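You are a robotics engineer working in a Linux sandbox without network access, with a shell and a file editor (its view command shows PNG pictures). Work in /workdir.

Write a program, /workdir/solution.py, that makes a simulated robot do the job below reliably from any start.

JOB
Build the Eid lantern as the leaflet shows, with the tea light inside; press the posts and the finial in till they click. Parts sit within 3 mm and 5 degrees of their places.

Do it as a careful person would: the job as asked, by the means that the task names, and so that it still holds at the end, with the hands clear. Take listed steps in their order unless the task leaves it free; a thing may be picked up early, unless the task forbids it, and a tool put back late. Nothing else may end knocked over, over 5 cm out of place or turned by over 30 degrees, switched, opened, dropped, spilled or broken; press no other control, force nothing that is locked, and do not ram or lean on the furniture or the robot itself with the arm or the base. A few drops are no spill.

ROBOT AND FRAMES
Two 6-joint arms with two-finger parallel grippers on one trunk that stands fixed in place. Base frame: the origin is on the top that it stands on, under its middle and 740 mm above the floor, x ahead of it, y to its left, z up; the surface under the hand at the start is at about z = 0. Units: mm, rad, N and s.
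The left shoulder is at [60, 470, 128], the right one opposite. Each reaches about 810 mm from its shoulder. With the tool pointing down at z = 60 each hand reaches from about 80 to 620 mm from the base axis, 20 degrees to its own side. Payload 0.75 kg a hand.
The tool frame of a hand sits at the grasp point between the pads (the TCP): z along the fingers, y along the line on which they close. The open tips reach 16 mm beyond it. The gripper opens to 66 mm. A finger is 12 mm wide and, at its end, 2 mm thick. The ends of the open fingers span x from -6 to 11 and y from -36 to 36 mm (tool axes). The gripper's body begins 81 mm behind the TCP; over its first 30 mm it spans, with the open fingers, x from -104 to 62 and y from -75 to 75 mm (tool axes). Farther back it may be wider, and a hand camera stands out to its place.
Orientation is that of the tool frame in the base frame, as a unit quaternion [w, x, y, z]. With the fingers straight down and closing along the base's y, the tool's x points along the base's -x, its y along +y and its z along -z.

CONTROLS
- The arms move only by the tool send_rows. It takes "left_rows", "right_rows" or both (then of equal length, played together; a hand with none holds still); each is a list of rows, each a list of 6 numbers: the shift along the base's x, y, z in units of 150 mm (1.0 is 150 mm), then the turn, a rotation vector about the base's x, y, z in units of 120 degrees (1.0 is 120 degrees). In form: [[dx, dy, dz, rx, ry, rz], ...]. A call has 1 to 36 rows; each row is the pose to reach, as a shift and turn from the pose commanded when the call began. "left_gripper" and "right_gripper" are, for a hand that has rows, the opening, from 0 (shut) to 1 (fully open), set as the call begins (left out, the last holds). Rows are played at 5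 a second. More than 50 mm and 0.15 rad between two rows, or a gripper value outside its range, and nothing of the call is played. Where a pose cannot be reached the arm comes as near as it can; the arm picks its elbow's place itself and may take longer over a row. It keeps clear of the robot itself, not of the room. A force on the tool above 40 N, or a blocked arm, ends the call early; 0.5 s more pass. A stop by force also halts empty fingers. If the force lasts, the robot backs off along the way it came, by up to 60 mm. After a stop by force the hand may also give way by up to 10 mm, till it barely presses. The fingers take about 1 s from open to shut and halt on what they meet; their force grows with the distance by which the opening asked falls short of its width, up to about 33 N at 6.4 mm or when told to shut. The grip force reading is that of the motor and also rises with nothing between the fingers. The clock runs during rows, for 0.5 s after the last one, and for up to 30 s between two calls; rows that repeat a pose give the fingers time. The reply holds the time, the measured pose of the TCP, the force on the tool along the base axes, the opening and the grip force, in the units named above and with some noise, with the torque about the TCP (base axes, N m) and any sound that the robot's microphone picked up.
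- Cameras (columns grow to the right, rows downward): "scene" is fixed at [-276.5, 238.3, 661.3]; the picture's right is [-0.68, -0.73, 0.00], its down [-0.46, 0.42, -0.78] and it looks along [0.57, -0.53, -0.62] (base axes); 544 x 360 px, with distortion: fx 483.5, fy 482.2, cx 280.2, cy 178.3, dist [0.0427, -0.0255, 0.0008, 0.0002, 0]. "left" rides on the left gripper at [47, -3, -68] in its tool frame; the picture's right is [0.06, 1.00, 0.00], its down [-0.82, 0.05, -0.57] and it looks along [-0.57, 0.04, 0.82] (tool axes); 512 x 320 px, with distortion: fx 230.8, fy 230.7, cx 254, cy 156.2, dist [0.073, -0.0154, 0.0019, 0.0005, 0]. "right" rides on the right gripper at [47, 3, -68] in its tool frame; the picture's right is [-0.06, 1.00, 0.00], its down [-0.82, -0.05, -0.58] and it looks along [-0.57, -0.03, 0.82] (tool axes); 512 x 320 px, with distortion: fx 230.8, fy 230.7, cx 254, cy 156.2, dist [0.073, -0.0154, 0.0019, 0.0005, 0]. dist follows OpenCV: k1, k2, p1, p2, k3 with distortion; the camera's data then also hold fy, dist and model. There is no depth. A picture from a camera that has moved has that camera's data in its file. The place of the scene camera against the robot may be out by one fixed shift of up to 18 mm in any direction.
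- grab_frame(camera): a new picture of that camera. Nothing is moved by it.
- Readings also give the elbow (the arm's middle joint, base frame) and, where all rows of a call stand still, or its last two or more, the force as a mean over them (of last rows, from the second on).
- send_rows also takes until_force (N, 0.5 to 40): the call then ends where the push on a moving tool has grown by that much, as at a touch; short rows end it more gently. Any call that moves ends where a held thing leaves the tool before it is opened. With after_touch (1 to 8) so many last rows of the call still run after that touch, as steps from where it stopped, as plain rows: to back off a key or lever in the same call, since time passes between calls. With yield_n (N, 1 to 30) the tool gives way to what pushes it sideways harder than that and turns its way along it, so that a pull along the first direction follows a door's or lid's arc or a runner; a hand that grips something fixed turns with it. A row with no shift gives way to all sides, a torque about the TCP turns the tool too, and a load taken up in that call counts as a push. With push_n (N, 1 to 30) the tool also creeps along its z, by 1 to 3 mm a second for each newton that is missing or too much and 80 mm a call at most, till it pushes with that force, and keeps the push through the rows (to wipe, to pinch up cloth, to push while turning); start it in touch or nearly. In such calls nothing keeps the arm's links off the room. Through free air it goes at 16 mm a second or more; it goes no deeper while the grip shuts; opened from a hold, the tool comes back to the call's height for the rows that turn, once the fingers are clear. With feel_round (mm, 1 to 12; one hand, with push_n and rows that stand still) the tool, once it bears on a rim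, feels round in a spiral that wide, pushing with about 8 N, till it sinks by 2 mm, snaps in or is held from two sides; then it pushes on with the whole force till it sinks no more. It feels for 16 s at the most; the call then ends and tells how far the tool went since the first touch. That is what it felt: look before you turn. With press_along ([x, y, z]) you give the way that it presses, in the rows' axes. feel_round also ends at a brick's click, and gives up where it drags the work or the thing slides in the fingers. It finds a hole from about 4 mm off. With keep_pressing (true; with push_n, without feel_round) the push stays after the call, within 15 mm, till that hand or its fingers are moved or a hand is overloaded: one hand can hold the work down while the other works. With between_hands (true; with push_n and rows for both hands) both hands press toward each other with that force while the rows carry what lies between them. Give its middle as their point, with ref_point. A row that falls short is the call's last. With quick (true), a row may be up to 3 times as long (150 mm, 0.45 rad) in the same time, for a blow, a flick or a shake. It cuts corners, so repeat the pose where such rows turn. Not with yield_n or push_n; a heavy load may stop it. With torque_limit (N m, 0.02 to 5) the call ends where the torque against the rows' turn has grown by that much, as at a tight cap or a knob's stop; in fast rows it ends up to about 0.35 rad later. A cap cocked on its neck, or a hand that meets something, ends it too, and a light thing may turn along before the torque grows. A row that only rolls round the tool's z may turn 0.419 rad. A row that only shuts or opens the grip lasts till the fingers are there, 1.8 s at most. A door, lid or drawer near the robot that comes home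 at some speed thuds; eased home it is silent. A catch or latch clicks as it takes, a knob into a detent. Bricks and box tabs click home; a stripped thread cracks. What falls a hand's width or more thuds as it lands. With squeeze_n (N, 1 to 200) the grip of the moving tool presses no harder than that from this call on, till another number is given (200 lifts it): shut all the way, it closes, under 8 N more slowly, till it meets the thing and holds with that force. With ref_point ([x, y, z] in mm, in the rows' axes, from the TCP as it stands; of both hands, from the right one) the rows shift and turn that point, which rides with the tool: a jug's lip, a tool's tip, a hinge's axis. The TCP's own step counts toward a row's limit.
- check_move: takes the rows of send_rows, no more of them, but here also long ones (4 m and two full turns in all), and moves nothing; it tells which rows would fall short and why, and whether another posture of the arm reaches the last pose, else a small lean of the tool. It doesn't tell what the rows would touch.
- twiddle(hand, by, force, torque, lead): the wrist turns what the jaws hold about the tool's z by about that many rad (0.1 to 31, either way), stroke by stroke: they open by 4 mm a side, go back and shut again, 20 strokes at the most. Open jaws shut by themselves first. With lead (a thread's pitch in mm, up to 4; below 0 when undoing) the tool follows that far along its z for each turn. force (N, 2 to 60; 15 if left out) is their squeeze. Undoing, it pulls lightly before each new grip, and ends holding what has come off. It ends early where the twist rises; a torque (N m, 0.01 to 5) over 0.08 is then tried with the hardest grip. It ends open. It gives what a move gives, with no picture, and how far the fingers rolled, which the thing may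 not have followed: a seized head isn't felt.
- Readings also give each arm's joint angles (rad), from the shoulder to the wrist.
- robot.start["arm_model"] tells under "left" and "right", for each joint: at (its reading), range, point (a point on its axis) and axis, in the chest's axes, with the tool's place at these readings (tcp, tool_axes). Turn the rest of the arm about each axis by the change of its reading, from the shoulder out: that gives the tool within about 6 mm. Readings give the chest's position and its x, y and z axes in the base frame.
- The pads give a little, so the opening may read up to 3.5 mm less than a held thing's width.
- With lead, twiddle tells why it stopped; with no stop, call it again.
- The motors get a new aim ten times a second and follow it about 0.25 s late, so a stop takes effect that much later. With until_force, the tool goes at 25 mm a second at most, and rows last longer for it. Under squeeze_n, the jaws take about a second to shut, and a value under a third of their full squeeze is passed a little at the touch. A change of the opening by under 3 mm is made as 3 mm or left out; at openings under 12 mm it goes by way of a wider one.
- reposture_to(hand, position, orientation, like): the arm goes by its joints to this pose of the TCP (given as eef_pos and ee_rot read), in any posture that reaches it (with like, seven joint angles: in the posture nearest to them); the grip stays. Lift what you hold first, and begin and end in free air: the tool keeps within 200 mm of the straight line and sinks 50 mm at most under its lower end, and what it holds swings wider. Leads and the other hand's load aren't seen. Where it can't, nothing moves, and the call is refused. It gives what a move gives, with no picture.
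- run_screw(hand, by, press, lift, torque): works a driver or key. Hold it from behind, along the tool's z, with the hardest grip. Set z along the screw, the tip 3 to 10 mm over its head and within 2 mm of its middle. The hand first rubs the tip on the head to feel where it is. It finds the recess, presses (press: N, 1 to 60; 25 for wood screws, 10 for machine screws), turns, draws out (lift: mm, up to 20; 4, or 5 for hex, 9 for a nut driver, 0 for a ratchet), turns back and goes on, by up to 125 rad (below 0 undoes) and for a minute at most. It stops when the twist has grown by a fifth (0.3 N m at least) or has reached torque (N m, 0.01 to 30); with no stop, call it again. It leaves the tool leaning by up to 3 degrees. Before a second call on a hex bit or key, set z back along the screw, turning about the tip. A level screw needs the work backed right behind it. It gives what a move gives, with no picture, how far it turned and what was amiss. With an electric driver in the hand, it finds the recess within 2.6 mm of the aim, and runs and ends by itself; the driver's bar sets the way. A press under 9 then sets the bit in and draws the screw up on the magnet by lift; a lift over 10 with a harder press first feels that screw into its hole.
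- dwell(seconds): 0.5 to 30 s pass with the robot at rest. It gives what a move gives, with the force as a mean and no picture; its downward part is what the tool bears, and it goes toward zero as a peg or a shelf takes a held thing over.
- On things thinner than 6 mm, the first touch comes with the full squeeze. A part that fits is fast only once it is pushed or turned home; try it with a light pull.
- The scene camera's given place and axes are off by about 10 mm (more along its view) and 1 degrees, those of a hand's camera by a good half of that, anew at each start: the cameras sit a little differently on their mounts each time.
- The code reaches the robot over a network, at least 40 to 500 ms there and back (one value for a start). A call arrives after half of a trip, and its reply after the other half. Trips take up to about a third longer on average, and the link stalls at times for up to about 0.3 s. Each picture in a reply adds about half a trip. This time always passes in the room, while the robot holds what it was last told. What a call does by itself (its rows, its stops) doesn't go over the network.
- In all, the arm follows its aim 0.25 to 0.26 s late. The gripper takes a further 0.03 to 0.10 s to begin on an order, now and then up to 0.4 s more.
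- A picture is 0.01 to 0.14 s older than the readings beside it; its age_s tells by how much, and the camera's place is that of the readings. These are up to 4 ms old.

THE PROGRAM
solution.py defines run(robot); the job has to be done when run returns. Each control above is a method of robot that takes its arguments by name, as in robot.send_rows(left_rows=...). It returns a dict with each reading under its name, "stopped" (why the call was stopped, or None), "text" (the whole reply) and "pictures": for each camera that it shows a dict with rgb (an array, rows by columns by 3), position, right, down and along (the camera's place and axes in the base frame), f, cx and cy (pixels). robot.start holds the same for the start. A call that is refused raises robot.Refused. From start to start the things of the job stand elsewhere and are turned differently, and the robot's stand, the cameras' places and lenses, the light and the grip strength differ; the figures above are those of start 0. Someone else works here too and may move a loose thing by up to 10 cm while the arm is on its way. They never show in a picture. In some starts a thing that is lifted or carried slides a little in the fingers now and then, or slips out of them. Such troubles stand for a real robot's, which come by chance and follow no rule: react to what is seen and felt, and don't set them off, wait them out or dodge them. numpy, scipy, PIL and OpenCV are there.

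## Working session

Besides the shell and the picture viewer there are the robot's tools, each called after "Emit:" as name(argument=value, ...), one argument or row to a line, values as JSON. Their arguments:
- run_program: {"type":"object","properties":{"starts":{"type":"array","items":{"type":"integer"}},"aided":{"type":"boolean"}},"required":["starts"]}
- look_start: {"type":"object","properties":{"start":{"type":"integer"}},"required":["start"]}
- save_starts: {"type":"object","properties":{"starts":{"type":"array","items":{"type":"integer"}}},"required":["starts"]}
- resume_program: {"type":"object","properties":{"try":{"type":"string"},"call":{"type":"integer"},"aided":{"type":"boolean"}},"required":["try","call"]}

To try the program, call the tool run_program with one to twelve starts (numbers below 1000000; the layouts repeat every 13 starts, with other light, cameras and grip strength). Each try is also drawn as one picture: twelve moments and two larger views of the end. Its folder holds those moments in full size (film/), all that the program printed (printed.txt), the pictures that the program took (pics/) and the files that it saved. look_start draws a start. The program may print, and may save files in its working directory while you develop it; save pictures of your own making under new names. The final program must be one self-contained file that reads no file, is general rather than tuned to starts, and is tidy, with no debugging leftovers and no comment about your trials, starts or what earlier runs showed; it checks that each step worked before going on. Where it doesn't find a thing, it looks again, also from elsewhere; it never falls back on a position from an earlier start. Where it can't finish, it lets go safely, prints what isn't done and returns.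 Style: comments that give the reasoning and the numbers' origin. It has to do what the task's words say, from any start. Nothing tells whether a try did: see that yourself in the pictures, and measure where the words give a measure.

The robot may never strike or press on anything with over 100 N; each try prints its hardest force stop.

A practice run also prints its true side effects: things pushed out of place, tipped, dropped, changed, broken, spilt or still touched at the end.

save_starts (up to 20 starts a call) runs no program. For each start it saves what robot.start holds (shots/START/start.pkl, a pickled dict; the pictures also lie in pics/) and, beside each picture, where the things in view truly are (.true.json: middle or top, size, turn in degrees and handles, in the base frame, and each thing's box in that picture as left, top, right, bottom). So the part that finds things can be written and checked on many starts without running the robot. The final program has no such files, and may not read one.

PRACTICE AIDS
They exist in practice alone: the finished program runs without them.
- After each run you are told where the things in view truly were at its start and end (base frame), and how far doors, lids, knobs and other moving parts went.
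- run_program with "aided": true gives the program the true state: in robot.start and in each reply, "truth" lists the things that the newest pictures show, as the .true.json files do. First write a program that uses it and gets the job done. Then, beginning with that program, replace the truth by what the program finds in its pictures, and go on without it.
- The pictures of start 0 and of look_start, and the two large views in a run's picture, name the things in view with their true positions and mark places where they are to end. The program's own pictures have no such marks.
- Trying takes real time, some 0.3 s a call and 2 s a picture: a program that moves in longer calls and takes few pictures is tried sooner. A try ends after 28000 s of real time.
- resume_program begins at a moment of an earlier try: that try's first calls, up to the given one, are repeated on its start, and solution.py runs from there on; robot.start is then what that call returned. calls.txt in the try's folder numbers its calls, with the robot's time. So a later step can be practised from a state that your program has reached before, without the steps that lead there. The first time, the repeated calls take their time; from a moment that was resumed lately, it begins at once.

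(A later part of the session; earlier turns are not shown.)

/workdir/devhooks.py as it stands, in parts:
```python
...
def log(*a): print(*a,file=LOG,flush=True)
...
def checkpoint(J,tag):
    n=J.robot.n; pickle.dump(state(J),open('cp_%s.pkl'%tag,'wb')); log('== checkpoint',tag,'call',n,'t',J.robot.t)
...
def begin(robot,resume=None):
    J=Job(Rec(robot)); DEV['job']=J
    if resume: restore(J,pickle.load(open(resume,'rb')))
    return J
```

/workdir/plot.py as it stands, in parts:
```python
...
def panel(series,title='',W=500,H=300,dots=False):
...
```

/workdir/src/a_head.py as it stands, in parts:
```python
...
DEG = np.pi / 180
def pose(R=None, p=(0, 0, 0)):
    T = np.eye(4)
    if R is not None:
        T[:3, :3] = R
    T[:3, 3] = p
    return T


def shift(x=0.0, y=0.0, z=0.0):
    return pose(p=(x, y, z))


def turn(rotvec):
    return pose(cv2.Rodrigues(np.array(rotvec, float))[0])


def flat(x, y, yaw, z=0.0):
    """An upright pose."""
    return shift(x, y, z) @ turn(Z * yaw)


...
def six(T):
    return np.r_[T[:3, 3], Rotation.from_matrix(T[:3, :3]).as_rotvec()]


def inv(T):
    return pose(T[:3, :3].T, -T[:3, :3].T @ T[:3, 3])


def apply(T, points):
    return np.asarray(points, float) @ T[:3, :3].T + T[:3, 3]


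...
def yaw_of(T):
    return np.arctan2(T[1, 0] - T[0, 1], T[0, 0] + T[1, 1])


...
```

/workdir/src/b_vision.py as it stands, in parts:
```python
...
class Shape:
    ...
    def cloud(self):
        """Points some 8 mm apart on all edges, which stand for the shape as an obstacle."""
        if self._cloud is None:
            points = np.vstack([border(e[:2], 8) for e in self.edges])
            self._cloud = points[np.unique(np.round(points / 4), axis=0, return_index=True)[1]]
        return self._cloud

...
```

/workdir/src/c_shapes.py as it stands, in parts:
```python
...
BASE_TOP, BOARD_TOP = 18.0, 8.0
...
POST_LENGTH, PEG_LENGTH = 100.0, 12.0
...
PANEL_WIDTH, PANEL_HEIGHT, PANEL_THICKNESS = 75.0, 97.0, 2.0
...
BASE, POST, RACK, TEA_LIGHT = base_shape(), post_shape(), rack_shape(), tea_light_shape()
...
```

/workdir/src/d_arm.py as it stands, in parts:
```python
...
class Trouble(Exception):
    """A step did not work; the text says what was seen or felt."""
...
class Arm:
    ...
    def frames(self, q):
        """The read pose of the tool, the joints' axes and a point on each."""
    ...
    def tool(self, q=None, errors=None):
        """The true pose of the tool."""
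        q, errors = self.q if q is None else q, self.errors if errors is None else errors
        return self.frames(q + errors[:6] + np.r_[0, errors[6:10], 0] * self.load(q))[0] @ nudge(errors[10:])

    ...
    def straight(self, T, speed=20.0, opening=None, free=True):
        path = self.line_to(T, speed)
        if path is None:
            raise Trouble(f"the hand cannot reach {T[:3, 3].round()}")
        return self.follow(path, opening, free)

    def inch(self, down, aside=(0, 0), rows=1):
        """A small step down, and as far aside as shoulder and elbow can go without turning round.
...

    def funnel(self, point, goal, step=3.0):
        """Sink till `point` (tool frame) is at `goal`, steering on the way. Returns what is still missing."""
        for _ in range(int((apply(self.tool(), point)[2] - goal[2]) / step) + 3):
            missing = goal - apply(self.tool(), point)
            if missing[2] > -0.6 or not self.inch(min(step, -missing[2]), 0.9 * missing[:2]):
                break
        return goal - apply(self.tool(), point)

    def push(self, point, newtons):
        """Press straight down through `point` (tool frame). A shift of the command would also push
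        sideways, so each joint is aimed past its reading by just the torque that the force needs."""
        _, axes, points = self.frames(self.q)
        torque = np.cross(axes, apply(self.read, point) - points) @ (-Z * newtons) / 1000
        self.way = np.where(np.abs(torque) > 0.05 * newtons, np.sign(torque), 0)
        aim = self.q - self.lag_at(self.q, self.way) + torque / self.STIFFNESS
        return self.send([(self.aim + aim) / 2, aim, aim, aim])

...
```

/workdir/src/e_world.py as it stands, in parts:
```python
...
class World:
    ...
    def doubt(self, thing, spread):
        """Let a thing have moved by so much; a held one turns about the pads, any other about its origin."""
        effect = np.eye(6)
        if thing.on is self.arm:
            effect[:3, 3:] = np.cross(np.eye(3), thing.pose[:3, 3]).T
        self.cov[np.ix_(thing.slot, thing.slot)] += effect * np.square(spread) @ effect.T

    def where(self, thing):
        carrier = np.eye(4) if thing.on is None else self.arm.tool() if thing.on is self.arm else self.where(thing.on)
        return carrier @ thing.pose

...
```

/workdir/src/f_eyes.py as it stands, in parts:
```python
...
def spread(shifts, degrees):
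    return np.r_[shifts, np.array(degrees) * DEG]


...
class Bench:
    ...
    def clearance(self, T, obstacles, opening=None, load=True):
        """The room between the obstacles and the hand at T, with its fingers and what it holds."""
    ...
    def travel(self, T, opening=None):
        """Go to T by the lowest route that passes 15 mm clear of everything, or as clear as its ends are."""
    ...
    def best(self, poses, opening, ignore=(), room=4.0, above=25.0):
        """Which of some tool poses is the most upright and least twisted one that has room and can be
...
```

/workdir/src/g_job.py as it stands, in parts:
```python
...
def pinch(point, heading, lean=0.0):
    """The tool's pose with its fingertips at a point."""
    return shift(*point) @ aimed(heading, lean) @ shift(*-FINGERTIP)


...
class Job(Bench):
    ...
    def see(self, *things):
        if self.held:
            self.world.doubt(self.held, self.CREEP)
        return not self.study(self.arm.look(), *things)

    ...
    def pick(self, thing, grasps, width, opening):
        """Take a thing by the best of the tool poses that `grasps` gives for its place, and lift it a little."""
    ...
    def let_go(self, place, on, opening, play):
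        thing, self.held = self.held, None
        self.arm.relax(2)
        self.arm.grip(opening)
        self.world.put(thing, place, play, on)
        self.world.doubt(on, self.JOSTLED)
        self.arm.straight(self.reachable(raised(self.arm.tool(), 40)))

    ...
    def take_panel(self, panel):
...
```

```bash
cd /workdir && cat src/e_world.py src/f_eyes.py
```

```text
# ---------------------------------------------------------------- where things are

class Thing:
    """A shape with its pose on what carries it: the table (None), another thing, or the arm."""

    def __init__(self, name, shape, slot):
        self.name, self.shape, self.slot = name, shape, slot
        self.pose, self.on = None, None


class World:
    """The things' poses and the arm's errors, with one covariance for all (an extended Kalman filter).

    Every picture so improves both, and most of all the place of a held part against its target."""

    def __init__(self, arm):
        self.arm, self.things = arm, []
        self.cov = np.diag(arm.ERROR_SPREAD ** 2)
        self.last_q = arm.q

    def add(self, name, shape):
        thing = Thing(name, shape, len(self.cov) + np.arange(6))
        self.cov = np.pad(self.cov, (0, 6))
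        self.things.append(thing)
        return thing

    def put(self, thing, T, spread, on=None):
        """Start afresh with a thing. `spread` is for a shift and a turn in its carrier's axes."""
        thing.pose, thing.on = T, on
        self.cov[thing.slot] = 0
        self.cov[:, thing.slot] = 0
        self.doubt(thing, spread)

    def doubt(self, thing, spread):
        """Let a thing have moved by so much; a held one turns about the pads, any other about its origin."""
        effect = np.eye(6)
        if thing.on is self.arm:
            effect[:3, 3:] = np.cross(np.eye(3), thing.pose[:3, 3]).T
        self.cov[np.ix_(thing.slot, thing.slot)] += effect * np.square(spread) @ effect.T

    def where(self, thing):
        carrier = np.eye(4) if thing.on is None else self.arm.tool() if thing.on is self.arm else self.where(thing.on)
        return carrier @ thing.pose

    def known(self, thing):
        return thing.pose is not None and (thing.on in (None, self.arm) or self.known(thing.on))

    def fit(self, picture, wanted, reach=20.0):
        """Fit the wanted things to a picture, changing nothing yet."""
        arm = self.arm
        free = list(dict.fromkeys(list(wanted) + [t.on for t in wanted if isinstance(t.on, Thing)]))
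        shown = list(wanted) + [t for t in self.things if self.known(t) and t not in wanted]
        slots = np.concatenate([np.arange(len(arm.errors))] + [t.slot for t in free])
        part = {t: slice(len(arm.errors) + 6 * k, len(arm.errors) + 6 * k + 6) for k, t in enumerate(free)}
        fingers = fingers_in(picture, arm.mount, picture.opening)

        def scene(x):
            to_camera = {arm: inv(arm.mount), None: inv(arm.camera(picture, arm.errors + x[:len(arm.errors)]))}

            def place(t):
                if t not in to_camera:
                    to_camera[t] = place(t.on) @ (moved(t.pose, x[part[t]]) if t in part else t.pose)
                return to_camera[t]
            return [(picture, t.shape, place(t), t in wanted) for t in shown] + fingers

        # What the error model leaves out grows with the way that the joints have come since the last fit.
        cov = self.cov.copy()
        way = np.linalg.norm(picture.q - self.last_q)
        seat = np.arange(len(arm.errors) - 6, len(arm.errors))
        cov[seat, seat] += np.repeat([0.4, 0.08 * DEG], 3) ** 2 * min(way + 0.02, 1.5)
        fit = Fit(scene, cov[np.ix_(slots, slots)], reach=reach)
        fit.picture, fit.slots, fit.before = picture, slots, cov
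        fit.shares = {t: fit.found[i] for i, t in enumerate(wanted)}
        fit.counts = {t: fit.count[i] for i, t in enumerate(wanted)}
        fit.shows = lambda t: fit.counts[t] >= 12 and fit.shares[t] > t.shape.least_share
        return fit

    def keep(self, fit):
        """Take a fit over. What was not in it follows as far as its errors go together with those that were."""
        inner = fit.before[np.ix_(fit.slots, fit.slots)]
        gain = np.linalg.solve(inner, fit.before[fit.slots]).T
        change = gain @ fit.x
        cov = fit.before - gain @ (inner - fit.cov) @ gain.T
        self.cov, self.last_q = (cov + cov.T) / 2, fit.picture.q
        self.arm.errors = self.arm.errors + change[:len(self.arm.errors)]
        for thing in self.things:
            if thing.pose is not None:
                thing.pose = moved(thing.pose, change[thing.slot])


class Plan:
    """The table from above, put together from pictures: colour maps at any height on a 2.5 mm grid."""

    CELL = 2.5

    def __init__(self, arm, pictures, low, high):
        self.low = np.array(low, float)
        self.xy = np.stack(np.meshgrid(*[np.arange(a, b, self.CELL) for a, b in zip(low, high)]), -1)
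        self.views, self._maps = [], {}
        for picture in pictures:
            free = np.ones(picture.rgb.shape[:2], np.float32)
            for _, finger, T, _ in fingers_in(picture, arm.mount, picture.opening):
                for _, corners in finger.solids:
                    ends = apply(T, corners)
                    lines = np.vstack([np.linspace(a, ends, 12).reshape(-1, 3) for a in ends])
                    outline = picture.project(lines[lines[:, 2] > 6]).clip(-2000, 2000)
                    cv2.fillConvexPoly(free, cv2.convexHull(outline.astype(np.int32)), 0)
            self.views.append((picture, inv(arm.camera(picture)), cv2.erode(free, np.ones((7, 7)))))

    def colour(self, colour, z):
        """The mean likeness to a colour at height z, and where any picture shows that level."""
        if (colour, z) not in self._maps:
            total = weight = 0
            for picture, to_camera, free in self.views:
                points = apply(to_camera, np.dstack([self.xy, np.full(self.xy.shape[:2], z)]))
                pixels = picture.project(points)
                # Steep views count most, since tall things hide least in them.
                steep = (inv(to_camera)[2, 3] - z) / np.linalg.norm(points, axis=2)
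                shows = picture.sample(pixels, free) * picture.inside(pixels, 1) * (points[..., 2] > 20) * steep ** 6
                total, weight = total + shows * picture.sample(pixels, picture.map(colour)), weight + shows
            self._maps[colour, z] = (total / np.maximum(weight, 1e-6)).astype(np.float32), weight > 0.01
        return self._maps[colour, z]

    def sweep(self, shape, floor=0.0, allowed=True, most=3):
        """The best places for a shape by its colour patches, as (score up to 1, pose), the best first."""
        reach = max(np.abs(points[:, :2]).max() for _, points, _ in shape.patches) * 1.45
        half = int(reach / self.CELL) + 1
        yaws = np.linspace(0, shape.repeats, int(shape.repeats * min(reach, 130) / 8) + 1, endpoint=False)
        best, best_yaw = np.full(self.xy.shape[:2], -9.0), np.zeros(self.xy.shape[:2])
        for yaw in yaws:
            score = 0
            for colour, points, weight in shape.patches:
                like, seen = self.colour(colour, points[0, 2] + floor)
                cells = np.round(apply(turn(Z * yaw), points)[:, :2] / self.CELL).astype(int) + half
                kernel = np.zeros((2 * half + 1,) * 2, np.float32)
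                np.add.at(kernel, (cells[:, 1], cells[:, 0]), weight / len(cells))
                # What no picture shows neither speaks for a place nor against it.
                score = score + cv2.filter2D(np.where(seen, like, np.float32(0.3)), -1, kernel)
            best_yaw, best = np.where(score > best, yaw, best_yaw), np.maximum(best, score)
        best = np.where(allowed, best / sum(max(weight, 0) for _, _, weight in shape.patches), -9)
        places = []
        for _ in range(most):
            cell = np.unravel_index(best.argmax(), best.shape)
            places.append((best[cell], flat(*self.xy[cell], best_yaw[cell], floor) @ shape.rest))
            best[np.linalg.norm(self.xy - self.xy[cell], axis=2) < 30] = -9
        return places


# ---------------------------------------------------------------- finding things and getting about

def spread(shifts, degrees):
    return np.r_[shifts, np.array(degrees) * DEG]


def raised(T, height):
    return shift(z=height) @ T


class Bench:
    """The right arm at the table: what it knows of the things, how it finds them, and how it gets about."""

    AREA = ((20, -680), (640, 200))
    # (x, y, z, heading, lean): together these show the whole area from above.
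    VIEWS = [(300, -400, 280, 0, -20), (150, -220, 280, 0, -20), (270, -220, 280, 0, -20),
             (380, -220, 270, 0, -15), (290, -100, 260, 60, -10)]
    MORE_VIEWS = [(220, -330, 290, 90, -15), (330, -300, 280, -90, -15), (300, -540, 270, 0, -15),
                  (200, -60, 260, 90, -5), (400, -120, 240, 30, 0)]
    ON_TABLE = spread([15, 15, 0.05], [0.01, 0.01, 6])

    def __init__(self, robot):
        self.robot, self.arm = robot, Arm(robot, "right")
        self.world = world = World(self.arm)
        self.base, self.rack = world.add("base", BASE), world.add("rack", RACK)
        self.posts = [world.add("post", POST) for _ in RACK_POSTS]
        self.panels = [world.add("panel", PANELS["green"]) for _ in RACK_PANELS]
        self.tea_light, self.roof = world.add("tea light", TEA_LIGHT), world.add("roof", ROOF)
        self.finial = world.add("finial", FINIAL)
        # How far off a sweep may leave each of them. The small ones may be on the board or half on it.
        self.sweep_spread = {self.base: self.ON_TABLE, self.rack: self.ON_TABLE,
                             self.tea_light: spread([4, 4, 5], [1.5, 1.5, 0.01]),
                             self.roof: spread([5, 5, 5], [5, 5, 5]), self.finial: spread([4, 4, 5], [10, 10, 15])}
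        self.leaflet, self.held = np.zeros((0, 3)), None

    # ---- finding

    def survey(self):
        arm, world = self.arm, self.world
        other = Arm(self.robot, "left")
        other.follow(other.arc_to(other.joints_for(shift(300, 420, 250) @ aimed(0))), 66)
        pictures = []
        for view in self.VIEWS:
            arm.follow(arm.arc_to(arm.joints_for(self.view_pose(*view))), 66, free=bool(pictures))
            if not pictures:
                arm.wake()
            pictures.append(arm.look())
        arm.gains = table_gains([picture.rgb for picture in pictures])
        for picture in pictures:
            picture.rgb *= arm.gains.astype(np.float32)
        arm.mount, share = find_mount(pictures[1:3], arm.nominal_mount)
        if share < 0.5:
            raise Trouble("the hand's camera does not show the fingers")
        # Till the base has taught the arm's errors, pictures do not fit together, so each is swept alone.
        if not any(self.find(self.base, [pictures[k]]) for k in (2, 3, 1, 0, 4)):
            self.search(self.base)
        for picture in sorted(pictures, key=lambda p: np.linalg.norm(p.q - world.last_q))[1:]:
            self.study(picture, self.base)
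        self.find_leaflet(pictures)
        for post, T in zip(self.posts, RACK_POSTS):
            world.put(post, T, spread([0.3, 0.3, 0.1], [0.3, 0.3, 1]), self.rack)
        for panel, T in zip(self.panels, RACK_PANELS):
            world.put(panel, T, spread([0.5, 0.5, 0.1], [2, 0.1, 0.5]), self.rack)
        for thing in (self.rack, self.roof, self.tea_light, self.finial):
            if not self.find(thing, pictures):
                self.search(thing)
        self.read_colours(pictures)

    @staticmethod
    def view_pose(x, y, z, heading, lean):
        return shift(x, y, z) @ aimed(heading * DEG, lean * DEG)

    def find_leaflet(self, pictures):
        """The leaflet is the only wide white thing. It leans back by 20 degrees from its foot, 265 mm high."""
        plan = Plan(self.arm, pictures, (380, -620), (720, 200))
        white = cv2.blur((plan.colour("white", 0)[0] > 0.15).astype(np.float32), (20, 20)) > 0.45
        foot = np.array([plan.xy[row, line.argmax()] for row, line in enumerate(white) if line.sum() > 20])
        if len(foot) > 20:
            # Its straight foot is taken from the middle of the rows, where nothing stands before it.
            slope = np.median((foot[20:, 0] - foot[:-20, 0]) / (foot[20:, 1] - foot[:-20, 1]))
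            x = np.median(foot[:, 0] - slope * foot[:, 1])
            ends = foot[np.abs(x + slope * foot[:, 1] - foot[:, 0]) < 20, 1]
            self.leaflet = np.array([(x + slope * y + 0.364 * z, y, z) for z in range(0, 280, 20)
                                     for y in np.arange(ends.min() - 30, ends.max() + 40, 20)]).reshape(-1, 3)

    def read_colours(self, pictures):
        """The two panels whose faces show the most purple against green are the purple ones."""
        face = np.array([(x, 0, z) for x in np.linspace(-33, 33, 12) for z in np.linspace(25, 92, 12)])
        purple = np.zeros(len(self.panels))
        for k, panel in enumerate(self.panels):
            seen = []
            for picture in pictures:
                to_camera = inv(self.arm.camera(picture))
                points = apply(to_camera @ self.world.where(panel), face)
                pixels = picture.project(points)
                shows = picture.inside(pixels) & (points[:, 2] > 20)
                for other in self.panels[:k] + self.panels[k + 1:]:
                    back = inv(to_camera @ self.world.where(other))
                    shows &= ~other.shape.hides(back[:3, 3], apply(back, points), 3)
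                seen.append([picture.sample(pixels[None], picture.map(c))[0] @ shows for c in ("purple", "green")])
            amounts = np.sum(seen, 0)
            purple[k] = (amounts[0] + 1) / (amounts.sum() + 2)
        for rank, k in enumerate(np.argsort(-purple)):
            colour = "purple" if rank < 2 else "green"
            self.panels[k].name, self.panels[k].shape = colour + " panel", PANELS[colour]

    def find(self, thing, pictures):
        """Sweep the pictures for a loose thing's colours, and try the best places by its edges."""
        world = self.world
        thing.pose = None
        plan = Plan(self.arm, pictures, *self.AREA)
        allowed = np.ones(plan.xy.shape[:2], bool)
        if len(self.leaflet):
            foot = self.leaflet[self.leaflet[:, 2] == 0]
            allowed = plan.xy[..., 0] < np.interp(plan.xy[..., 1], foot[:, 1], foot[:, 0], np.inf, np.inf)
        for other in self.sweep_spread:
            if other.on is None and world.known(other) and other is not self.finial:
                own = (plan.xy - other.pose[:2, 3]) @ other.pose[:2, :2]
                allowed &= (np.abs(own) > other.shape.corners[:, :2].max(0) + 3).any(2)
        floor = 0 if thing in (self.base, self.rack) else BOARD_TOP / 2
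        for score, T in plan.sweep(thing.shape, floor, allowed):
            if score < 0.1:
                break
            world.put(thing, T, self.sweep_spread[thing])
            fits = [world.fit(picture, self.with_load(thing), 10) for picture in pictures]
            fits = sorted((f for f in fits if f.shows(thing)), key=lambda f: -f.shares[thing] * f.counts[thing])
            if fits:
                world.keep(fits[0])
                for fit in fits[1:3]:
                    self.study(fit.picture, thing)
                return True
        thing.pose = None
        return False

    def search(self, thing):
        """Look for a loose thing from high up: first over where it was, then from all the other views."""
        views = self.VIEWS + self.MORE_VIEWS
        if thing.pose is not None:
            x, y = self.world.where(thing)[:2, 3]
            views = sorted(views, key=lambda v: np.hypot(v[0] + 30 - x, v[1] - y))
        thing.pose, thing.on = None, None
        pictures = []
        for view in views:
            self.travel(self.view_pose(*view), None if self.held else 66)
            pictures.append(self.arm.look())
            if self.find(thing, pictures[-2:]):
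                return
        raise Trouble(f"the {thing.name} is nowhere to be seen")

    def with_load(self, *things):
        """These things with all that stands on them or that they stand on."""
        roots = [t.on if isinstance(t.on, Thing) else t for t in things]
        return [t for t in self.world.things if t in roots or t.on in roots]

    def study(self, picture, *needed):
        """Learn from a picture about the needed things. Returns those of them that it does not show."""
        wanted = self.with_load(*needed)
        while wanted:
            fit = self.world.fit(picture, wanted)
            wrong = [t for t in wanted if fit.counts[t] >= 12 and not fit.shows(t)]
            if not wrong:
                self.world.keep(fit)
                return [t for t in needed if t not in wanted or not fit.shows(t)]
            wanted.remove(min(wrong, key=fit.shares.get))
        return list(needed)

    # ---- getting about

    def obstacles(self, ignore=()):
        things = [t for t in self.world.things if self.world.known(t) and t is not self.held and t not in ignore]
        return np.vstack([self.leaflet] + [apply(self.world.where(t), t.shape.cloud()) for t in things])

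    def clearance(self, T, obstacles, opening=None, load=True):
        """The room between the obstacles and the hand at T, with its fingers and what it holds."""
        opening = self.arm.opening if opening is None else opening
        parts = [(HAND, np.eye(4))] + [(finger, shift(y=side * opening / 2)) for side, finger in FINGERS]
        if self.held and load:
            parts.append((self.held.shape, self.held.pose))
        near = apply(inv(T), obstacles[np.linalg.norm(obstacles - T[:3, 3], axis=1) < 300])
        return min(shape.distance(apply(inv(U), near)) for shape, U in parts)

    def reachable(self, T):
        """T, leant away from the shoulder as little as the arm needs, about the foot of what it holds."""
        pivot = (T @ self.held.pose if self.held else T)[:3, 3]
        axis = unit(np.cross(pivot - self.arm.shoulder, Z))
        for lean in np.arange(0, 46, 3) * DEG:
            leant = shift(*pivot) @ turn(axis * lean) @ shift(*-pivot) @ T
            if self.arm.joints_for(raised(leant, 5)) is not None:
                return leant
        return T

    def route(self, T, level, speed):
        """The joints along a way to T: straight up to a height, over in an arc, and straight down."""
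        arm = self.arm
        up, down = (self.reachable(raised(U, level - U[2, 3])) if level > U[2, 3] + 10 else None
                    for U in (arm.tool(), T))
        path = [arm.q] if up is None else arm.line_to(up, speed * 0.7)
        over = None if path is None else arm.joints_for(T if down is None else down, path[-1])
        if over is None:
            return None
        last = [] if down is None else arm.line_to(T, speed * 0.7, over)
        return None if last is None else path[up is None:] + arm.arc_to(over, speed, path[-1]) + last

    def travel(self, T, opening=None):
        """Go to T by the lowest route that passes 15 mm clear of everything, or as clear as its ends are."""
        arm = self.arm
        obstacles, here = self.obstacles(), arm.tool()
        width = max(arm.opening, opening or 0)
        room = min([15] + [self.clearance(U, obstacles, width) - 2.5 for U in (here, T)])
        for level in np.arange(min(here[2, 3], T[2, 3]), 380, 25):
            path = self.route(T, level, 10)
            if path and all(self.clearance(arm.tool(q), obstacles, width) > room for q in path):
                if not arm.follow(self.route(T, level, 45), opening):
                    raise Trouble(f"the arm was stopped on its way ({arm.stopped})")
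                return
        raise Trouble(f"there is no free way to {T[:3, 3].round()}")

    def best(self, poses, opening, ignore=(), room=4.0, above=25.0):
        """Which of some tool poses is the most upright and least twisted one that has room and can be
        reached, also from above; None if none can."""
        obstacles, costs = self.obstacles(ignore), {}
        for k, T in enumerate(poses):
            q = self.arm.joints_for(T)
            if q is not None and self.arm.joints_for(raised(T, above)) is not None:
                costs[k] = 3 * (np.pi - tilt_of(T)) + 0.25 * abs(q[3]) + 0.25 * abs(q[5])
        for k in sorted(costs, key=costs.get):
            if all(self.clearance(raised(poses[k], h), obstacles, opening, False) > room for h in (0, 20, 40, 60)):
                return k
        return None
```

```bash
cd /workdir && cat src/g_job.py devhooks.py build.sh x_tea.py relook.py dev.py
```

```text
# ---------------------------------------------------------------- the job

def pinch(point, heading, lean=0.0):
    """The tool's pose with its fingertips at a point."""
    return shift(*point) @ aimed(heading, lean) @ shift(*-FINGERTIP)


QUARTERS = np.arange(4) * 90 * DEG


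def squared(T, flats):
    """A thing's pose in the tool frame once the pads have shut on it: its axis lies between them,
    and with `flats` a pair of its faces lies against them."""
    axis = T[:3, 2]
    T = shift(*FINGERTIP) @ turn(np.cross(axis, unit(axis * (1, 0, 1)))) @ shift(*-FINGERTIP) @ T
    if flats:
        T = T @ turn(Z * wrap(np.arctan2(T[1, 1], T[1, 0]), 90 * DEG))
    return shift(y=-T[1, 3]) @ T


class Job(Bench):
    JOSTLED = spread([1.5, 1.5, 0], [0, 0, 0.8])
    IN_GRIP = spread([1, 0.5, 1], [1, 1.5, 0.2])
    CREEP = spread([0.3, 0.05, 0.5], [0.05, 0.3, 0.05])

    def see(self, *things):
        if self.held:
            self.world.doubt(self.held, self.CREEP)
        return not self.study(self.arm.look(), *things)

    def jostled(self, thing):
        """A thing may have slid a little since it was last seen, and panels may lean the other way."""
        self.world.doubt(thing, self.JOSTLED)
        for panel in self.panels:
            if panel.on is thing is self.rack:
                self.world.doubt(panel, spread([0.3, 0.5, 0], [2, 0, 0.3]))

    def pick(self, thing, grasps, width, opening):
        """Take a thing by the best of the tool poses that `grasps` gives for its place, and lift it a little."""
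        arm, world = self.arm, self.world
        root = thing.on or thing
        for _ in range(4):
            k = self.best(grasps(world.where(thing)), opening, [thing])
            if k is None:
                raise Trouble(f"the hand finds no way to the {thing.name}")

            def above(height):
                return self.reachable(raised(grasps(world.where(thing))[k], height))
            self.travel(above(60), opening)
            self.jostled(root)
            if not all(self.see(root) and arm.straight(above(height)) for height in (20, 0)):
                self.search(root)
                continue
            arm.grip(0)
            if width - 4.5 < arm.opening < width + 2:
                world.put(thing, squared(inv(arm.tool()) @ world.where(thing), root is self.rack), self.IN_GRIP, arm)
                self.held = thing
                arm.straight(raised(arm.tool(), 20), 10, free=False)
                return
            arm.grip(opening)
        raise Trouble(f"the {thing.name} could not be gripped")

    def let_go(self, place, on, opening, play):
        thing, self.held = self.held, None
        self.arm.relax(2)
        self.arm.grip(opening)
        self.world.put(thing, place, play, on)
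        self.world.doubt(on, self.JOSTLED)
        self.arm.straight(self.reachable(raised(self.arm.tool(), 40)))

    def set_post(self, post, socket):
        arm, world = self.arm, self.world

        def grasps(T):
            return [T @ pinch((0, 0, POST_LENGTH - 21), heading, lean * DEG)
                    for heading in QUARTERS for lean in (0, 4, 8, 12, 16)]
        self.pick(post, grasps, 16, 36)

        def places():
            return [world.where(self.base) @ socket @ turn(Z * a) @ inv(post.pose) for a in QUARTERS]
        k = self.best(places(), 36, above=40)
        self.travel(raised(places()[k], PEG_LENGTH + 25))
        world.doubt(self.base, self.JOSTLED)
        self.see(self.base, post)
        arm.straight(raised(places()[k], PEG_LENGTH + 9), 10)
        self.see(self.base, post)
        tip = apply(post.pose, (0, 0, -PEG_LENGTH))
        goal = apply(world.where(self.base) @ socket, (0, 0, -PEG_LENGTH))
        arm.funnel(tip, goal + 6 * Z)
        clicks = arm.clicks
        for newtons in (8, 16, 24, 30):
            arm.push(tip, newtons)
            if arm.clicks > clicks:
                break
        self.let_go(socket, self.base, 36, spread([0.1] * 3, [0.1, 0.1, 0.3]))

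    def set_tea_light(self):
        arm, world, light = self.arm, self.world, self.tea_light

        def grasps(T):
            return [pinch(T[:3, 3] + (TEA_LIGHT_HEIGHT - 6) * Z, heading) @ shift(x=1.5)
                    for heading in np.arange(0, 360, 15) * DEG]
        self.pick(light, grasps, 38, 62)
        # It is round, so it is counted as turned the way that the hand holds it.
        light.pose = light.pose @ turn(Z * -yaw_of(aimed(0) @ light.pose))

        def places():
            return [world.where(self.base) @ flat(0, 0, a, BASE_TOP) @ inv(light.pose) for a in QUARTERS]
        k = self.best(places(), 44, self.posts, above=40)
        self.travel(raised(places()[k], 30))
        world.doubt(self.base, self.JOSTLED)
        self.see(self.base, light)
        arm.straight(raised(places()[k], 14), 10)
        self.see(self.base, light)
        foot = light.pose[:3, 3]
        goal = apply(world.where(self.base), (0, 0, BASE_TOP))
        arm.funnel(foot, goal, 2)
        arm.push(foot, 4)
        self.see(self.base, light)
        self.let_go(shift(z=BASE_TOP), self.base, 45, spread([0.5, 0.5, 0.1], [0.1, 0.1, 0.01]))
        self.see(self.base, light)

    def take_panel(self, panel):
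        arm, world = self.arm, self.world

        def grasps(T):
            # It leans in its slot, and the fingers will set it upright.
            T = flat(*T[:2, 3], yaw_of(T), T[2, 3])
            return [T @ turn(Z * a) @ pinch((-PANEL_WIDTH / 2 + 15, 0, PANEL_HEIGHT - 16), 0, lean * DEG)
                    for a in (0, np.pi) for lean in (0, 4, 8, 12, 16, 20)]
        self.pick(panel, grasps, 2, 20)
        if panel.pose[0, 0] > 0:
            panel.pose = panel.pose @ turn(Z * np.pi)

    def set_panel(self, panel, side):
        arm, world = self.arm, self.world
        self.take_panel(panel)
        slot = turn(Z * side) @ shift(y=42, z=BASE_TOP)

        def places():
            return [world.where(self.base) @ slot @ turn(Z * a) @ inv(panel.pose) for a in (0, np.pi)]
        k = self.best([raised(T, 100) for T in places()], 20, above=25)
        self.travel(raised(places()[k], POST_LENGTH + 22))
        world.doubt(self.base, self.JOSTLED)
        self.see(self.base, panel)
        arm.straight(raised(places()[k], POST_LENGTH + 10), 10)
        self.see(self.base, panel)
        foot = panel.pose[:3, 3]
        goal = apply(world.where(self.base) @ slot, (0, 0, POST_LENGTH))
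        arm.funnel(foot, goal + Z, 2)
        self.see(self.base, panel)
        arm.inch(2)
        arm.inch(2)
        arm.inch(2)
        self.see(self.base, panel)


# ======== development only
import pickle, os, time, traceback, copy
np.set_printoptions(precision=2, suppress=True, linewidth=200)
class Rec:
    def __init__(s, robot): s.r=robot; s.start=robot.start; s.Refused=robot.Refused; s.n=0; s.last=None; s.truth=robot.start.get('truth'); s.t=0; s.npic=0
    def __getattr__(s,name):
        if name.startswith('__'): raise AttributeError(name)
        def call(**kw):
            s.n+=1; r=getattr(s.r,name)(**kw)
            if r.get('truth'): s.truth=r['truth']
            if name=='grab_frame': s.npic+=1
            s.t=r.get('t',s.t); s.last=r
            return r
        return call
LOG=open('log.txt','w'); DEV={'verbose':True,'draw':True,'job':None,'point':None}
def log(*a): print(*a,file=LOG,flush=True)
def hook(cls,name):
    def deco(f):
        old=getattr(cls,name)
        setattr(cls,name,lambda s,*a,**k:f(old,s,*a,**k))
    return deco
def rel(J):
    """held thing against the base, else the tool in the world"""
    if J is None: return ''
    if J.held is not None and J.base.pose is not None:
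        T=inv(J.base.pose)@J.world.where(J.held); v=six(turn(Z*-(yaw_of(T)-wrap(yaw_of(T),np.pi/2)))@T)
        return 'held %s %s'%(T[:3,3],v[3:]/DEG)
    return 'tool %s'%J.arm.tool()[:3,3].round(1)
@hook(Arm,'send')
def _(old,s,aims,opening=None,**k):
    import sys
    ok=old(s,aims,opening,**k); r=s.robot.last
    extra=[l for l in r['text'].split('\n') if not l.startswith(('t:','left_','right_','chest','right joints'))]
    f=sys._getframe(2); who=f.f_code.co_name
    if who=='follow': who=f.f_back.f_code.co_name
    if s.side=='right': log('%3d %6.1f %-8s'%(s.robot.n,s.robot.t,who),rel(DEV['job']),'F',s.force.round(1),'o%.1f'%s.opening,s.stopped or '',' '.join(extra)[:200])
    return ok
def overlay(fit,pic,scale=2):
    im=(255*np.clip(pic.rgb/255,0,1)**0.75).astype(np.uint8)[:,:,::-1]
    im=cv2.resize(im,None,fx=scale,fy=scale,interpolation=cv2.INTER_CUBIC)
    for i,m in fit.marks.items():
        if not len(m.points): continue
        T=fit.items[i][2]; g,w=m.choose(T,1.5); uv=pic.project(apply(T,m.points))
        for p,ww in zip(uv,w):
            cv2.circle(im,tuple(int(v) for v in ((p+0.5)*scale-0.5)*16),12,(0,255,0) if ww>0.15 else (0,0,255),-1,cv2.LINE_AA,4)
    return im
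def state(J):
    W=J.world; idx=lambda o: None if o is None else 'arm' if o is J.arm else W.things.index(o)
    return copy.deepcopy(dict(arm={k:v for k,v in J.arm.__dict__.items() if k!='robot'},cov=W.cov,last_q=W.last_q,leaflet=J.leaflet,held=idx(J.held),
        things=[(t.name,t.pose,idx(t.on)) for t in W.things],extra={k:v for k,v in J.__dict__.items() if k in ('purple_way',)}))
def restore(J,st):
    st=copy.deepcopy(st); W=J.world; J.arm.__dict__.update(st['arm']); W.cov,W.last_q,J.leaflet=st['cov'],st['last_q'],st['leaflet']
    ref=lambda i: None if i is None else J.arm if i=='arm' else W.things[i]
    for t,(name,T,on) in zip(W.things,st['things']):
        t.name,t.pose,t.on=name,T,ref(on)
        if 'panel' in name: t.shape=PANELS[name.split()[0]]
    J.held=ref(st['held']); J.__dict__.update(st['extra'])
def checkpoint(J,tag):
    n=J.robot.n; pickle.dump(state(J),open('cp_%s.pkl'%tag,'wb')); log('== checkpoint',tag,'call',n,'t',J.robot.t)
@hook(World,'fit')
def _(old,s,pic,wanted,*a,**k):
    fit=old(s,pic,wanted,*a,**k); DEV['fit']=fit
    return fit
@hook(Bench,'study')
def _(old,s,pic,*needed):
    n=s.robot.n; before=rel(s); held=None if s.held is None else s.held.pose.copy()
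    fresh=s.robot.last is not None and 'pictures' in s.robot.last and not hasattr(pic,'n'); pic.n=n
    if DEV['draw'] and fresh and s.finial.pose is not None:
        p=copy.copy(pic); p._maps={}; p.rgb=pic.rgb.astype(np.float16)
        pickle.dump((state(s),p.__dict__,[s.world.things.index(t) for t in needed]),open('look_%03d.pkl'%n,'wb'))
    missing=old(s,pic,*needed); fit=DEV['fit']
    if s.finial.pose is not None:
        log('%3d   look'%n,' '.join('%s %.2f/%d'%(t.name[:6],fit.shares[t],fit.counts[t]) for t in fit.shares if fit.counts[t]),'s%.1f'%fit.surprise,
            'MISSING %s'%[t.name for t in missing] if missing else '','' if held is None else 'grip %s'%(gap(held,s.held.pose)*[1,1,1,57.3,57.3,57.3]),'->',rel(s))
        if DEV['draw']: cv2.imwrite('fit_%03d.jpg'%n,overlay(fit,pic))
    return missing
def begin(robot,resume=None):
    J=Job(Rec(robot)); DEV['job']=J
    if resume: restore(J,pickle.load(open(resume,'rb')))
    return J
#!/bin/bash
# build.sh [experiment file]: with a file, a development build; without, the final program
cd /workdir
if [ -n "$1" ]; then cat src/*.py devhooks.py "$@" > solution.py; else cat src/*.py > solution.py; fi
python3 -m py_compile solution.py && wc -l solution.py
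def run(robot):
    J=begin(robot,'/workdir/runs/015_start0/cp_tea.pkl')
    J.set_panel(J.panels[0],0)
from dev import *
import os
_c=os.getcwd(); os.chdir('/workdir/tmp'); exec(open('/workdir/devhooks.py').read().split("@hook(Arm,'send')")[0]); 
_h=open('/workdir/devhooks.py').read(); exec(_h[_h.index('def overlay'):_h.index("@hook(World,'fit')")]); os.chdir(_c)
def load(f):
    st,pd,need=pickle.load(open(f,'rb'))
    n=int(f.split('_start')[1].split('/')[0]); J=Job(Fake(n if os.path.exists(f'/workdir/shots/{n}') else n%13)); restore(J,st)
    p=Picture.__new__(Picture); p.__dict__=pd; p.rgb=p.rgb.astype(np.float32)
    return J,p,[J.world.things[i] for i in need]
if __name__=='__main__':
    ims=[]; x0,y0,x1,y1,sc=map(int,sys.argv[1].split(','))
    for f in sys.argv[2:]:
        J,p,need=load(f); fit=J.world.fit(p,J.with_load(*need))
        print(f[-7:-4],' '.join('%s %.2f/%d'%(t.name[:6],fit.shares[t],fit.counts[t]) for t in fit.shares if fit.counts[t]),'s%.1f'%fit.surprise)
        ims.append(overlay(fit,p,sc)[y0*sc:y1*sc,x0*sc:x1*sc])
    sheet(ims,'/workdir/tmp/s.png',min(len(ims),max(1,1600//((x1-x0)*sc))),1)
import glob, pickle, sys, json
for f in sorted(glob.glob('/workdir/src/*.py')):
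    exec(compile(open(f).read(), f, 'exec'))
np.set_printoptions(precision=2, suppress=True, linewidth=200)
from sheet import sheet
def qmat(q): return Rotation.from_quat([q[1],q[2],q[3],q[0]]).as_matrix()
def draw(fit, pic, scale=3, crop=None, gamma=0.75):
    im=(255*np.clip(pic.rgb/255,0,1)**gamma).astype(np.uint8)[:,:,::-1]
    im=cv2.resize(im,None,fx=scale,fy=scale,interpolation=cv2.INTER_CUBIC)
    for i,m in fit.marks.items():
        if m.picture is not pic or not len(m.points): continue
        T=fit.items[i][2]
        g,w=m.choose(T,1.5); uv=pic.project(apply(T,m.points))
        for p,ww in zip(uv,w):
            c=tuple(int(v) for v in ((p+0.5)*scale-0.5)*16)
            cv2.circle(im,c,16,(0,255,0) if ww>0.15 else (0,0,255),-1,cv2.LINE_AA,4)
    if crop is not None:
        x0,y0,x1,y1=[int(c*scale) for c in crop]; im=im[y0:y1,x0:x1]
    return im
def resid(fit):
    out=[]
    for i,m in fit.marks.items():
        T=fit.items[i][2]; g,w=m.choose(T,1.5); r=g; k=w>0.15
        out.append(r[k])
    r=np.concatenate(out); return float(np.sqrt(np.mean(r**2))) if len(r) else 0
class Fake:
    def __init__(s,n): s.start=pickle.load(open(f'/workdir/shots/{n}/start.pkl','rb'))
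def survey_data(n):
    f=sorted(glob.glob(f'/workdir/runs/01[23]_start{n}/out.pkl'))[-1]
    return pickle.load(open(f,'rb'))
def setup(n,D=None):
    D=survey_data(n) if D is None else D
    R=Arm(Fake(n),'right')
    R.gains=table_gains([d['data']['rgb'] for d in D[:5]])
    P=[]
    for d in D:
        class G:
            def grab_frame(s,camera): return {'pictures':{'right':d['data']}}
        R.robot=G(); R.read=d['read']; R.q=d['q']; R.opening=d['opening']
        P.append(R.look())
    R.mount,share=find_mount(P[:2],R.nominal_mount)
    tr={}
    for d in D:
        for t in d['truth']: tr[(t['name'],tuple(t['centre']))]=t
    return R,P,list(tr.values()),share
def tpose(tr,name): 
    t=[t for t in tr if name in t['name']][0]; return t
```

View /workdir/start0/pics/000_scene.png

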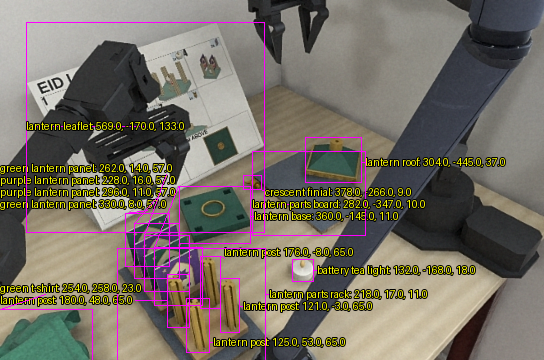

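```bash
cd /workdir && ls runs | tail -8; ls runs/016_start0; cat runs/016_start0/log.txt; cat layouts.py | head -40
```

```text
013_start5
013_start6
013_start7
013_start8
013_start9
014_start0
015_start0
016_start0
calls.txt
film
film.png
fit_002.jpg
fit_004.jpg
fit_009.jpg
fit_011.jpg
fit_017.jpg
fit_021.jpg
log.txt
look_002.pkl
look_004.pkl
look_009.pkl
look_011.pkl
look_017.pkl
look_021.pkl
pics
printed.txt
solution.py
  1  220.3 travel   tool [216.9   3.1 160.1] F [-0.3 -3.1 -0.5] o19.6  
  2   look rack 0.89/362 purple 0.51/91 green  0.98/57 purple 0.99/87 green  0.88/117 s2.8   -> tool [216.9   3.  160.3]
  3  222.8 straight tool [218.3   2.1 120.1] F [-0.5  0.7  0.9] o19.6  
  4   look rack 0.92/388 purple 0.41/123 green  0.97/58 purple 1.00/91 green  0.84/127 s4.0   -> tool [218.1   2.3 119.7]
  5  224.6 straight tool [218.1   0.9 101.1] F [ 0.  -0.6  2.2] o19.6  
  6  226.2 relax    tool [218.4   0.7 100.5] F [-0.2 -0.4  0.6] o0.9  
  7  227.7 straight held [105.49 177.13  27.68] [-0.02 -0.19 16.56] F [-0.1  0.6 -2.2] o0.9  
  8  231.3 travel   held [  1.48  40.87 140.27] [ 0.23 -0.28 -0.1 ] F [2.7 2.3 2.3] o0.9  
  9   look base 1.00/63 post 0.94/16 post 1.00/76 post 1.00/48 post 0.97/87 purple 0.45/155 tea li 0.83/63 s2.1  grip [ 0.84 -0.56 -0.11  0.23  0.36  0.26] -> held [  0.56  38.99 140.68] [-0.08  0.21 -0.3 ]
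 10  233.7 straight held [  0.73  41.12 127.06] [ 0.01 -0.07 -0.11] F [2.9 2.7 1.3] o0.9  
 11   look base 1.00/78 post 0.76/29 post 0.99/92 post 1.00/63 post 0.94/98 purple 0.47/152 tea li 0.78/74 s0.8  grip [ 0.07 -0.02 -0.02  0.01 -0.08  0.05] -> held [  0.45  41.06 126.93] [-0.02 -0.1  -0.16]
 12  235.5 inch     held [  0.31  42.48 125.27] [-0.03  0.02  0.08] F [3.6 2.7 1.4] o0.9  
 13  236.8 inch     held [  0.34  42.73 123.54] [-0.   -0.15  0.31] F [1.3 2.5 1.7] o0.9  
 14  238.0 inch     held [  0.32  42.5  121.84] [-0.   -0.15  0.29] F [1.1 2.4 0.5] o0.9  
 15  239.2 inch     held [  0.27  42.36 120.34] [-0.   -0.15  0.27] F [1.1 2.5 0.4] o0.9  
 16  240.4 inch     held [ -0.27  42.48 118.96] [-0.07 -0.24  0.41] F [1.6 3.6 1.4] o0.9  
 17   look base 1.00/81 post 0.91/11 post 0.99/95 post 1.00/55 post 0.96/104 purple 0.43/152 tea li 0.81/79 s1.3  grip [-0.17  0.02 -0.11 -0.01 -0.18  0.01] -> held [ -0.04  42.79 119.21] [-0.02 -0.37  0.39]
 18  242.2 inch     held [ -0.37  42.69 117.12] [ 0.01 -0.31  0.38] F [1.6 2.2 1. ] o0.9  
 19  243.5 inch     held [ -0.57  42.4  115.52] [ 0.01 -0.31  0.37] F [1.9 2.3 1.3] o0.9  
 20  244.7 inch     held [  0.09  42.52 114.81] [-0.02 -0.57  0.35] F [1.  3.5 1.7] o0.9  
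 21   look base 1.00/82 post 0.80/15 post 0.98/97 post 1.00/58 post 0.97/108 purple 0.43/148 tea li 0.86/81 s0.9  grip [ 0.03 -0.02 -0.12  0.02 -0.06  0.01] -> held [ -0.31  42.38 114.55] [-0.06 -0.57  0.31]
import json,glob,pickle,numpy as np
def truth(s):
    out={}
    for cam in ('scene','left','right'):
        for t in json.load(open(f'/workdir/shots/{s}/pics/000_{cam}.true.json'))['things']:
            out[(t['name'],tuple(t['centre']))]=t
    return list(out.values())
if __name__=='__main__':
  for s in list(range(13))+[13,14]:
    T=truth(s); o=[]
    for n in ('lantern base','lantern parts rack','battery tea light','lantern roof','crescent finial','lantern parts board','lantern leaflet'):
        t=[t for t in T if t['name']==n]
        o.append(n.split()[-1][:5]+(' %4d %4d %4d t%-2d'%(t[0]['centre'][0],t[0]['centre'][1],t[0]['yaw'],t[0]['tilt']) if t else ' ?'*9))
    st=pickle.load(open(f'/workdir/shots/{s}/start.pkl','rb'))
    print(s,' | '.join(o), np.round(st['chest position']), sorted(set(t['name'] for t in T if 'lantern' not in t['name'] and 'tea' not in t['name'] and 'finial' not in t['name'])))
```

```bash
cd /workdir && ls tmp | head -80; python3 layouts.py
```

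```text
a.png
b.png
c.png
f.png
kin0.pkl
log.txt
s.png
sc0.png
sc1.png
0 base  360 -145  -20 t0  | rack  218   17  -94 t0  | light  132 -168 -154 t0  | roof  304 -445 -145 t5  | finia  378 -266   87 t92 | board  282 -347  -95 t0  | leafl  569 -170  -90 t0  [  0.   0. 128.] ['green t-shirt']
1 base  344 -171  -43 t0  | rack  318    5  -87 t0  | light  475 -136  -58 t0  | roof  409 -403   -2 t4  | finia  302 -471  158 t92 | board  288 -455  -88 t0  | leafl  618 -236  -90 t0  [ -0.  -0. 128.] ['green t-shirt']
2 base  330 -213  171 t0  | rack  316   -6  -67 t0  | light  229 -354 -151 t0  | roof  423 -448    1 t0  | finia  151 -272  148 t92 | board  321 -439  -98 t0  | leafl  619 -220  -90 t0  [ -0.  -0. 128.] ['green t-shirt']
3 base  425 -204   83 t0  | rack  253  -10  -66 t0  | light  200 -520 -153 t0  | roof  191 -316 -117 t4  | finia  311 -223  -28 t92 | board  289 -397  -93 t0  | leafl  619 -220  -90 t0  [  0.  -0. 128.] ['green t-shirt']
4 base  281 -191  177 t0  | rack  349  -35  -96 t0  | light  349 -537 -109 t0  | roof  376 -325  -88 t8  | finia  203 -482   40 t92 | board  325 -405  -90 t0  | leafl  612 -211  -92 t0  [ -0.  -0. 128.] ['green t-shirt']
5 base  274 -146  178 t0  | rack  205   31  -89 t0  | light  409  -83  -82 t0  | roof  350 -438 -121 t5  | finia   94 -329  139 t92 | board  272 -367  -68 t0  | leafl  560 -200  -92 t0  [ -0.  -0. 128.] ['green t-shirt']
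6 base  338 -187  -96 t0  | rack  290   29  -95 t0  | light  145 -158  165 t0  | roof  319 -487 -119 t4  | finia  353 -372 -174 t92 | board  280 -383 -113 t0  | leafl  587 -235  -90 t0  [ -0.   0. 128.] ['green t-shirt']
7 base  372 -252  140 t0  | rack  268  -11  -94 t0  | light  126 -339    2 t0  | roof  384 -474   73 t0  | finia  233 -281 -175 t92 | board  313 -444  -92 t0  | leafl  584 -268  -91 t0  [ -0.   0. 128.] ['green t-shirt']
8 base  281 -224 -102 t0  | rack  273  -23 -106 t0  | light  397 -202  -54 t0  | roof  386 -456    0 t4  | finia  459 -275  101 t92 | board  295 -395  -96 t0  | leafl  605 -221  -90 t0  [ -0.   0. 128.] ['green t-shirt']
9 base  367 -228    6 t0  | rack ? ? ? ? ? ? ? ? ? | light  239 -374   86 t0  | roof  388 -434  162 t7  | finia  271 -523  141 t92 | board  280 -409  -90 t0  | leafl  619 -220  -90 t0  [  0.  -0. 128.] ['green t-shirt']
10 base  386 -207   75 t0  | rack  223   -2  -86 t0  | light  245 -347 -134 t0  | roof  190 -162  107 t0  | finia  424 -365  -32 t92 | board  285 -377  -88 t0  | leafl  571 -110  -90 t0  [ -0.   0. 128.] ['green t-shirt']
11 base  402 -250   -7 t0  | rack  303  -56  -91 t0  | light  409 -365 -110 t0  | roof  167 -213  -14 t0  | finia  373 -458  154 t92 | board  308 -423  -94 t0  | leafl  604 -239  -90 t0  [  0.   0. 128.] ['green t-shirt']
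12 base  285 -191  174 t0  | rack ? ? ? ? ? ? ? ? ? | light   93 -231  -60 t0  | roof  327 -416 -116 t0  | finia  392 -230  143 t92 | board  311 -390  -88 t0  | leafl  569 -170  -90 t0  [ -0.  -0. 128.] ['green t-shirt']
13 base  360 -145  -20 t0  | rack ? ? ? ? ? ? ? ? ? | light  132 -168 -154 t0  | roof  305 -445 -145 t5  | finia  378 -265   87 t92 | board  282 -347  -95 t0  | leafl  569 -170  -90 t0  [ -0.   0. 128.] ['green t-shirt']
14 base  344 -171  -43 t0  | rack  318    5  -87 t0  | light  475 -136  -58 t0  | roof  409 -403   -2 t4  | finia  302 -471  158 t92 | board  288 -455  -88 t0  | leafl  618 -236  -90 t0  [ -0.   0. 128.] ['green t-shirt']
```

```bash
cd /workdir && ls runs | head -30; ls runs/005_start0/pics | head; ls pics | head
```

```text
002_start4
003_start0
004_start0
005_start0
006_start0
007_start0
008_start0
009_start0
010_start0
011_start0
012_start0
012_start1
012_start2
012_start3
012_start4
012_start5
012_start6
013_start1
013_start10
013_start11
013_start12
013_start4
013_start5
013_start6
013_start7
013_start8
013_start9
014_start0
015_start0
016_start0
000_left.json
000_left.png
000_right.json
000_right.png
000_scene.json
000_scene.png
004_left.json
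004_left.png
006_left.json
006_left.png
```

```bash
cd /workdir && python3 - <<'EOF'
import re
p='src/d_arm.py'; s=open(p).read()
old=s[s.index("    def funnel(self"):s.index("    def push(self")]
new='''    def funnel(self, point, goal, step=3.0, give=2.5):
        """Sink till `point` (tool frame) is at `goal`, steering on the way. It ends early where the tool
        stays behind its aim by `give` mm more than it did, which is about as many newtons."""
        def lead():
            return self.read[2, 3] - self.frames(self.aim)[0][2, 3]
        free = lead()
        for _ in range(int((apply(self.tool(), point)[2] - goal[2]) / step) + 4):
            missing = goal - apply(self.tool(), point)
            down = min(step, -missing[2])
            if down < 0.6 or lead() > free + give or not self.inch(down, 0.9 * missing[:2], 1 + int(down / 5)):
                break
        return goal - apply(self.tool(), point)

'''
s=s.replace(old,new); open(p,'w').write(s)

p='src/g_job.py'; s=open(p).read()
old=s[s.index("    def take_panel(self"):]
new='''    def take_panel(self, panel):
        def grasps(T):
            # It leans in its slot, and the fingers will set it upright. The more the hand has to lean
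            # for reach, the nearer to the edge it grips.
            T = flat(*T[:2, 3], yaw_of(T), T[2, 3])
            return [T @ turn(Z * a) @ pinch((22 - 0.7 * lean - PANEL_WIDTH / 2, 0, PANEL_HEIGHT - 14), 0, lean * DEG)
                    for a in (0, np.pi) for lean in (0, 4, 8, 12, 16, 20)]
        self.pick(panel, grasps, 2, 20)
        if panel.pose[0, 0] > 0:
            panel.pose = panel.pose @ turn(Z * np.pi)

    def set_panel(self, panel, side):
        arm, world = self.arm, self.world
        self.take_panel(panel)
        slot = turn(Z * side) @ shift(y=42, z=BASE_TOP)

        def places(height):
            return [world.where(self.base) @ slot @ flat(0, 0, a, height) @ inv(panel.pose) for a in (0, np.pi)]

        def height():
            return (inv(world.where(self.base) @ slot) @ world.where(panel))[2, 3]
        k = self.best(places(POST_LENGTH), 2)
        self.travel(places(POST_LENGTH + 22)[k])
        world.doubt(self.base, self.JOSTLED)
        for aside in (0, 0, 0.4, -0.4, 0.8, -0.8):
            self.see(self.base, panel)
            arm.straight(places(POST_LENGTH + 10)[k], 10)
            self.see(self.base, panel)
            arm.funnel(panel.pose[:3, 3], apply(world.where(self.base) @ slot, (0, aside, POST_LENGTH - 6)), 2)
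            world.doubt(panel, self.IN_GRIP)
            self.see(self.base, panel)
            if height() < POST_LENGTH - 4:
                break
            arm.straight(places(POST_LENGTH + 20)[k], 10, free=False)
        else:
            raise Trouble(f"the {panel.name} does not go into the grooves")
        # It goes down till it stands, or till the fingers are about to meet a post.
        posts = np.vstack([apply(world.where(post), POST.cloud()) for post in self.posts])
        lowest = next(h for h in range(0, 40, 2) if self.clearance(places(h)[k], posts, load=False) > 1)
        arm.funnel(panel.pose[:3, 3], apply(world.where(self.base) @ slot, (0, 0, lowest + 1)), 15, 6)
        self.see(self.base, panel)
        self.let_go(slot, self.base, 16, spread([0.3, 0.3, 3], [0.2, 0.2, 0.2]))
        self.see(self.base, panel)
'''
s=s.replace(old,new); open(p,'w').write(s)
EOF
cat > x_pan.py <<'EOF'
def run(robot):
    J=begin(robot,'/workdir/runs/015_start0/cp_tea.pkl')
    order=sorted(J.panels,key=lambda p:p.name!='purple panel')
    for p,side in zip(order,(0,180,90,270)):
        J.set_panel(p,side*DEG); log('  seated',six(inv(turn(Z*side*DEG)@shift(y=42,z=BASE_TOP))@p.pose)*[1,1,1,57.3,57.3,57.3])
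    checkpoint(J,'panels')
EOF
./build.sh x_pan.py
```

```text
1477 solution.py
```

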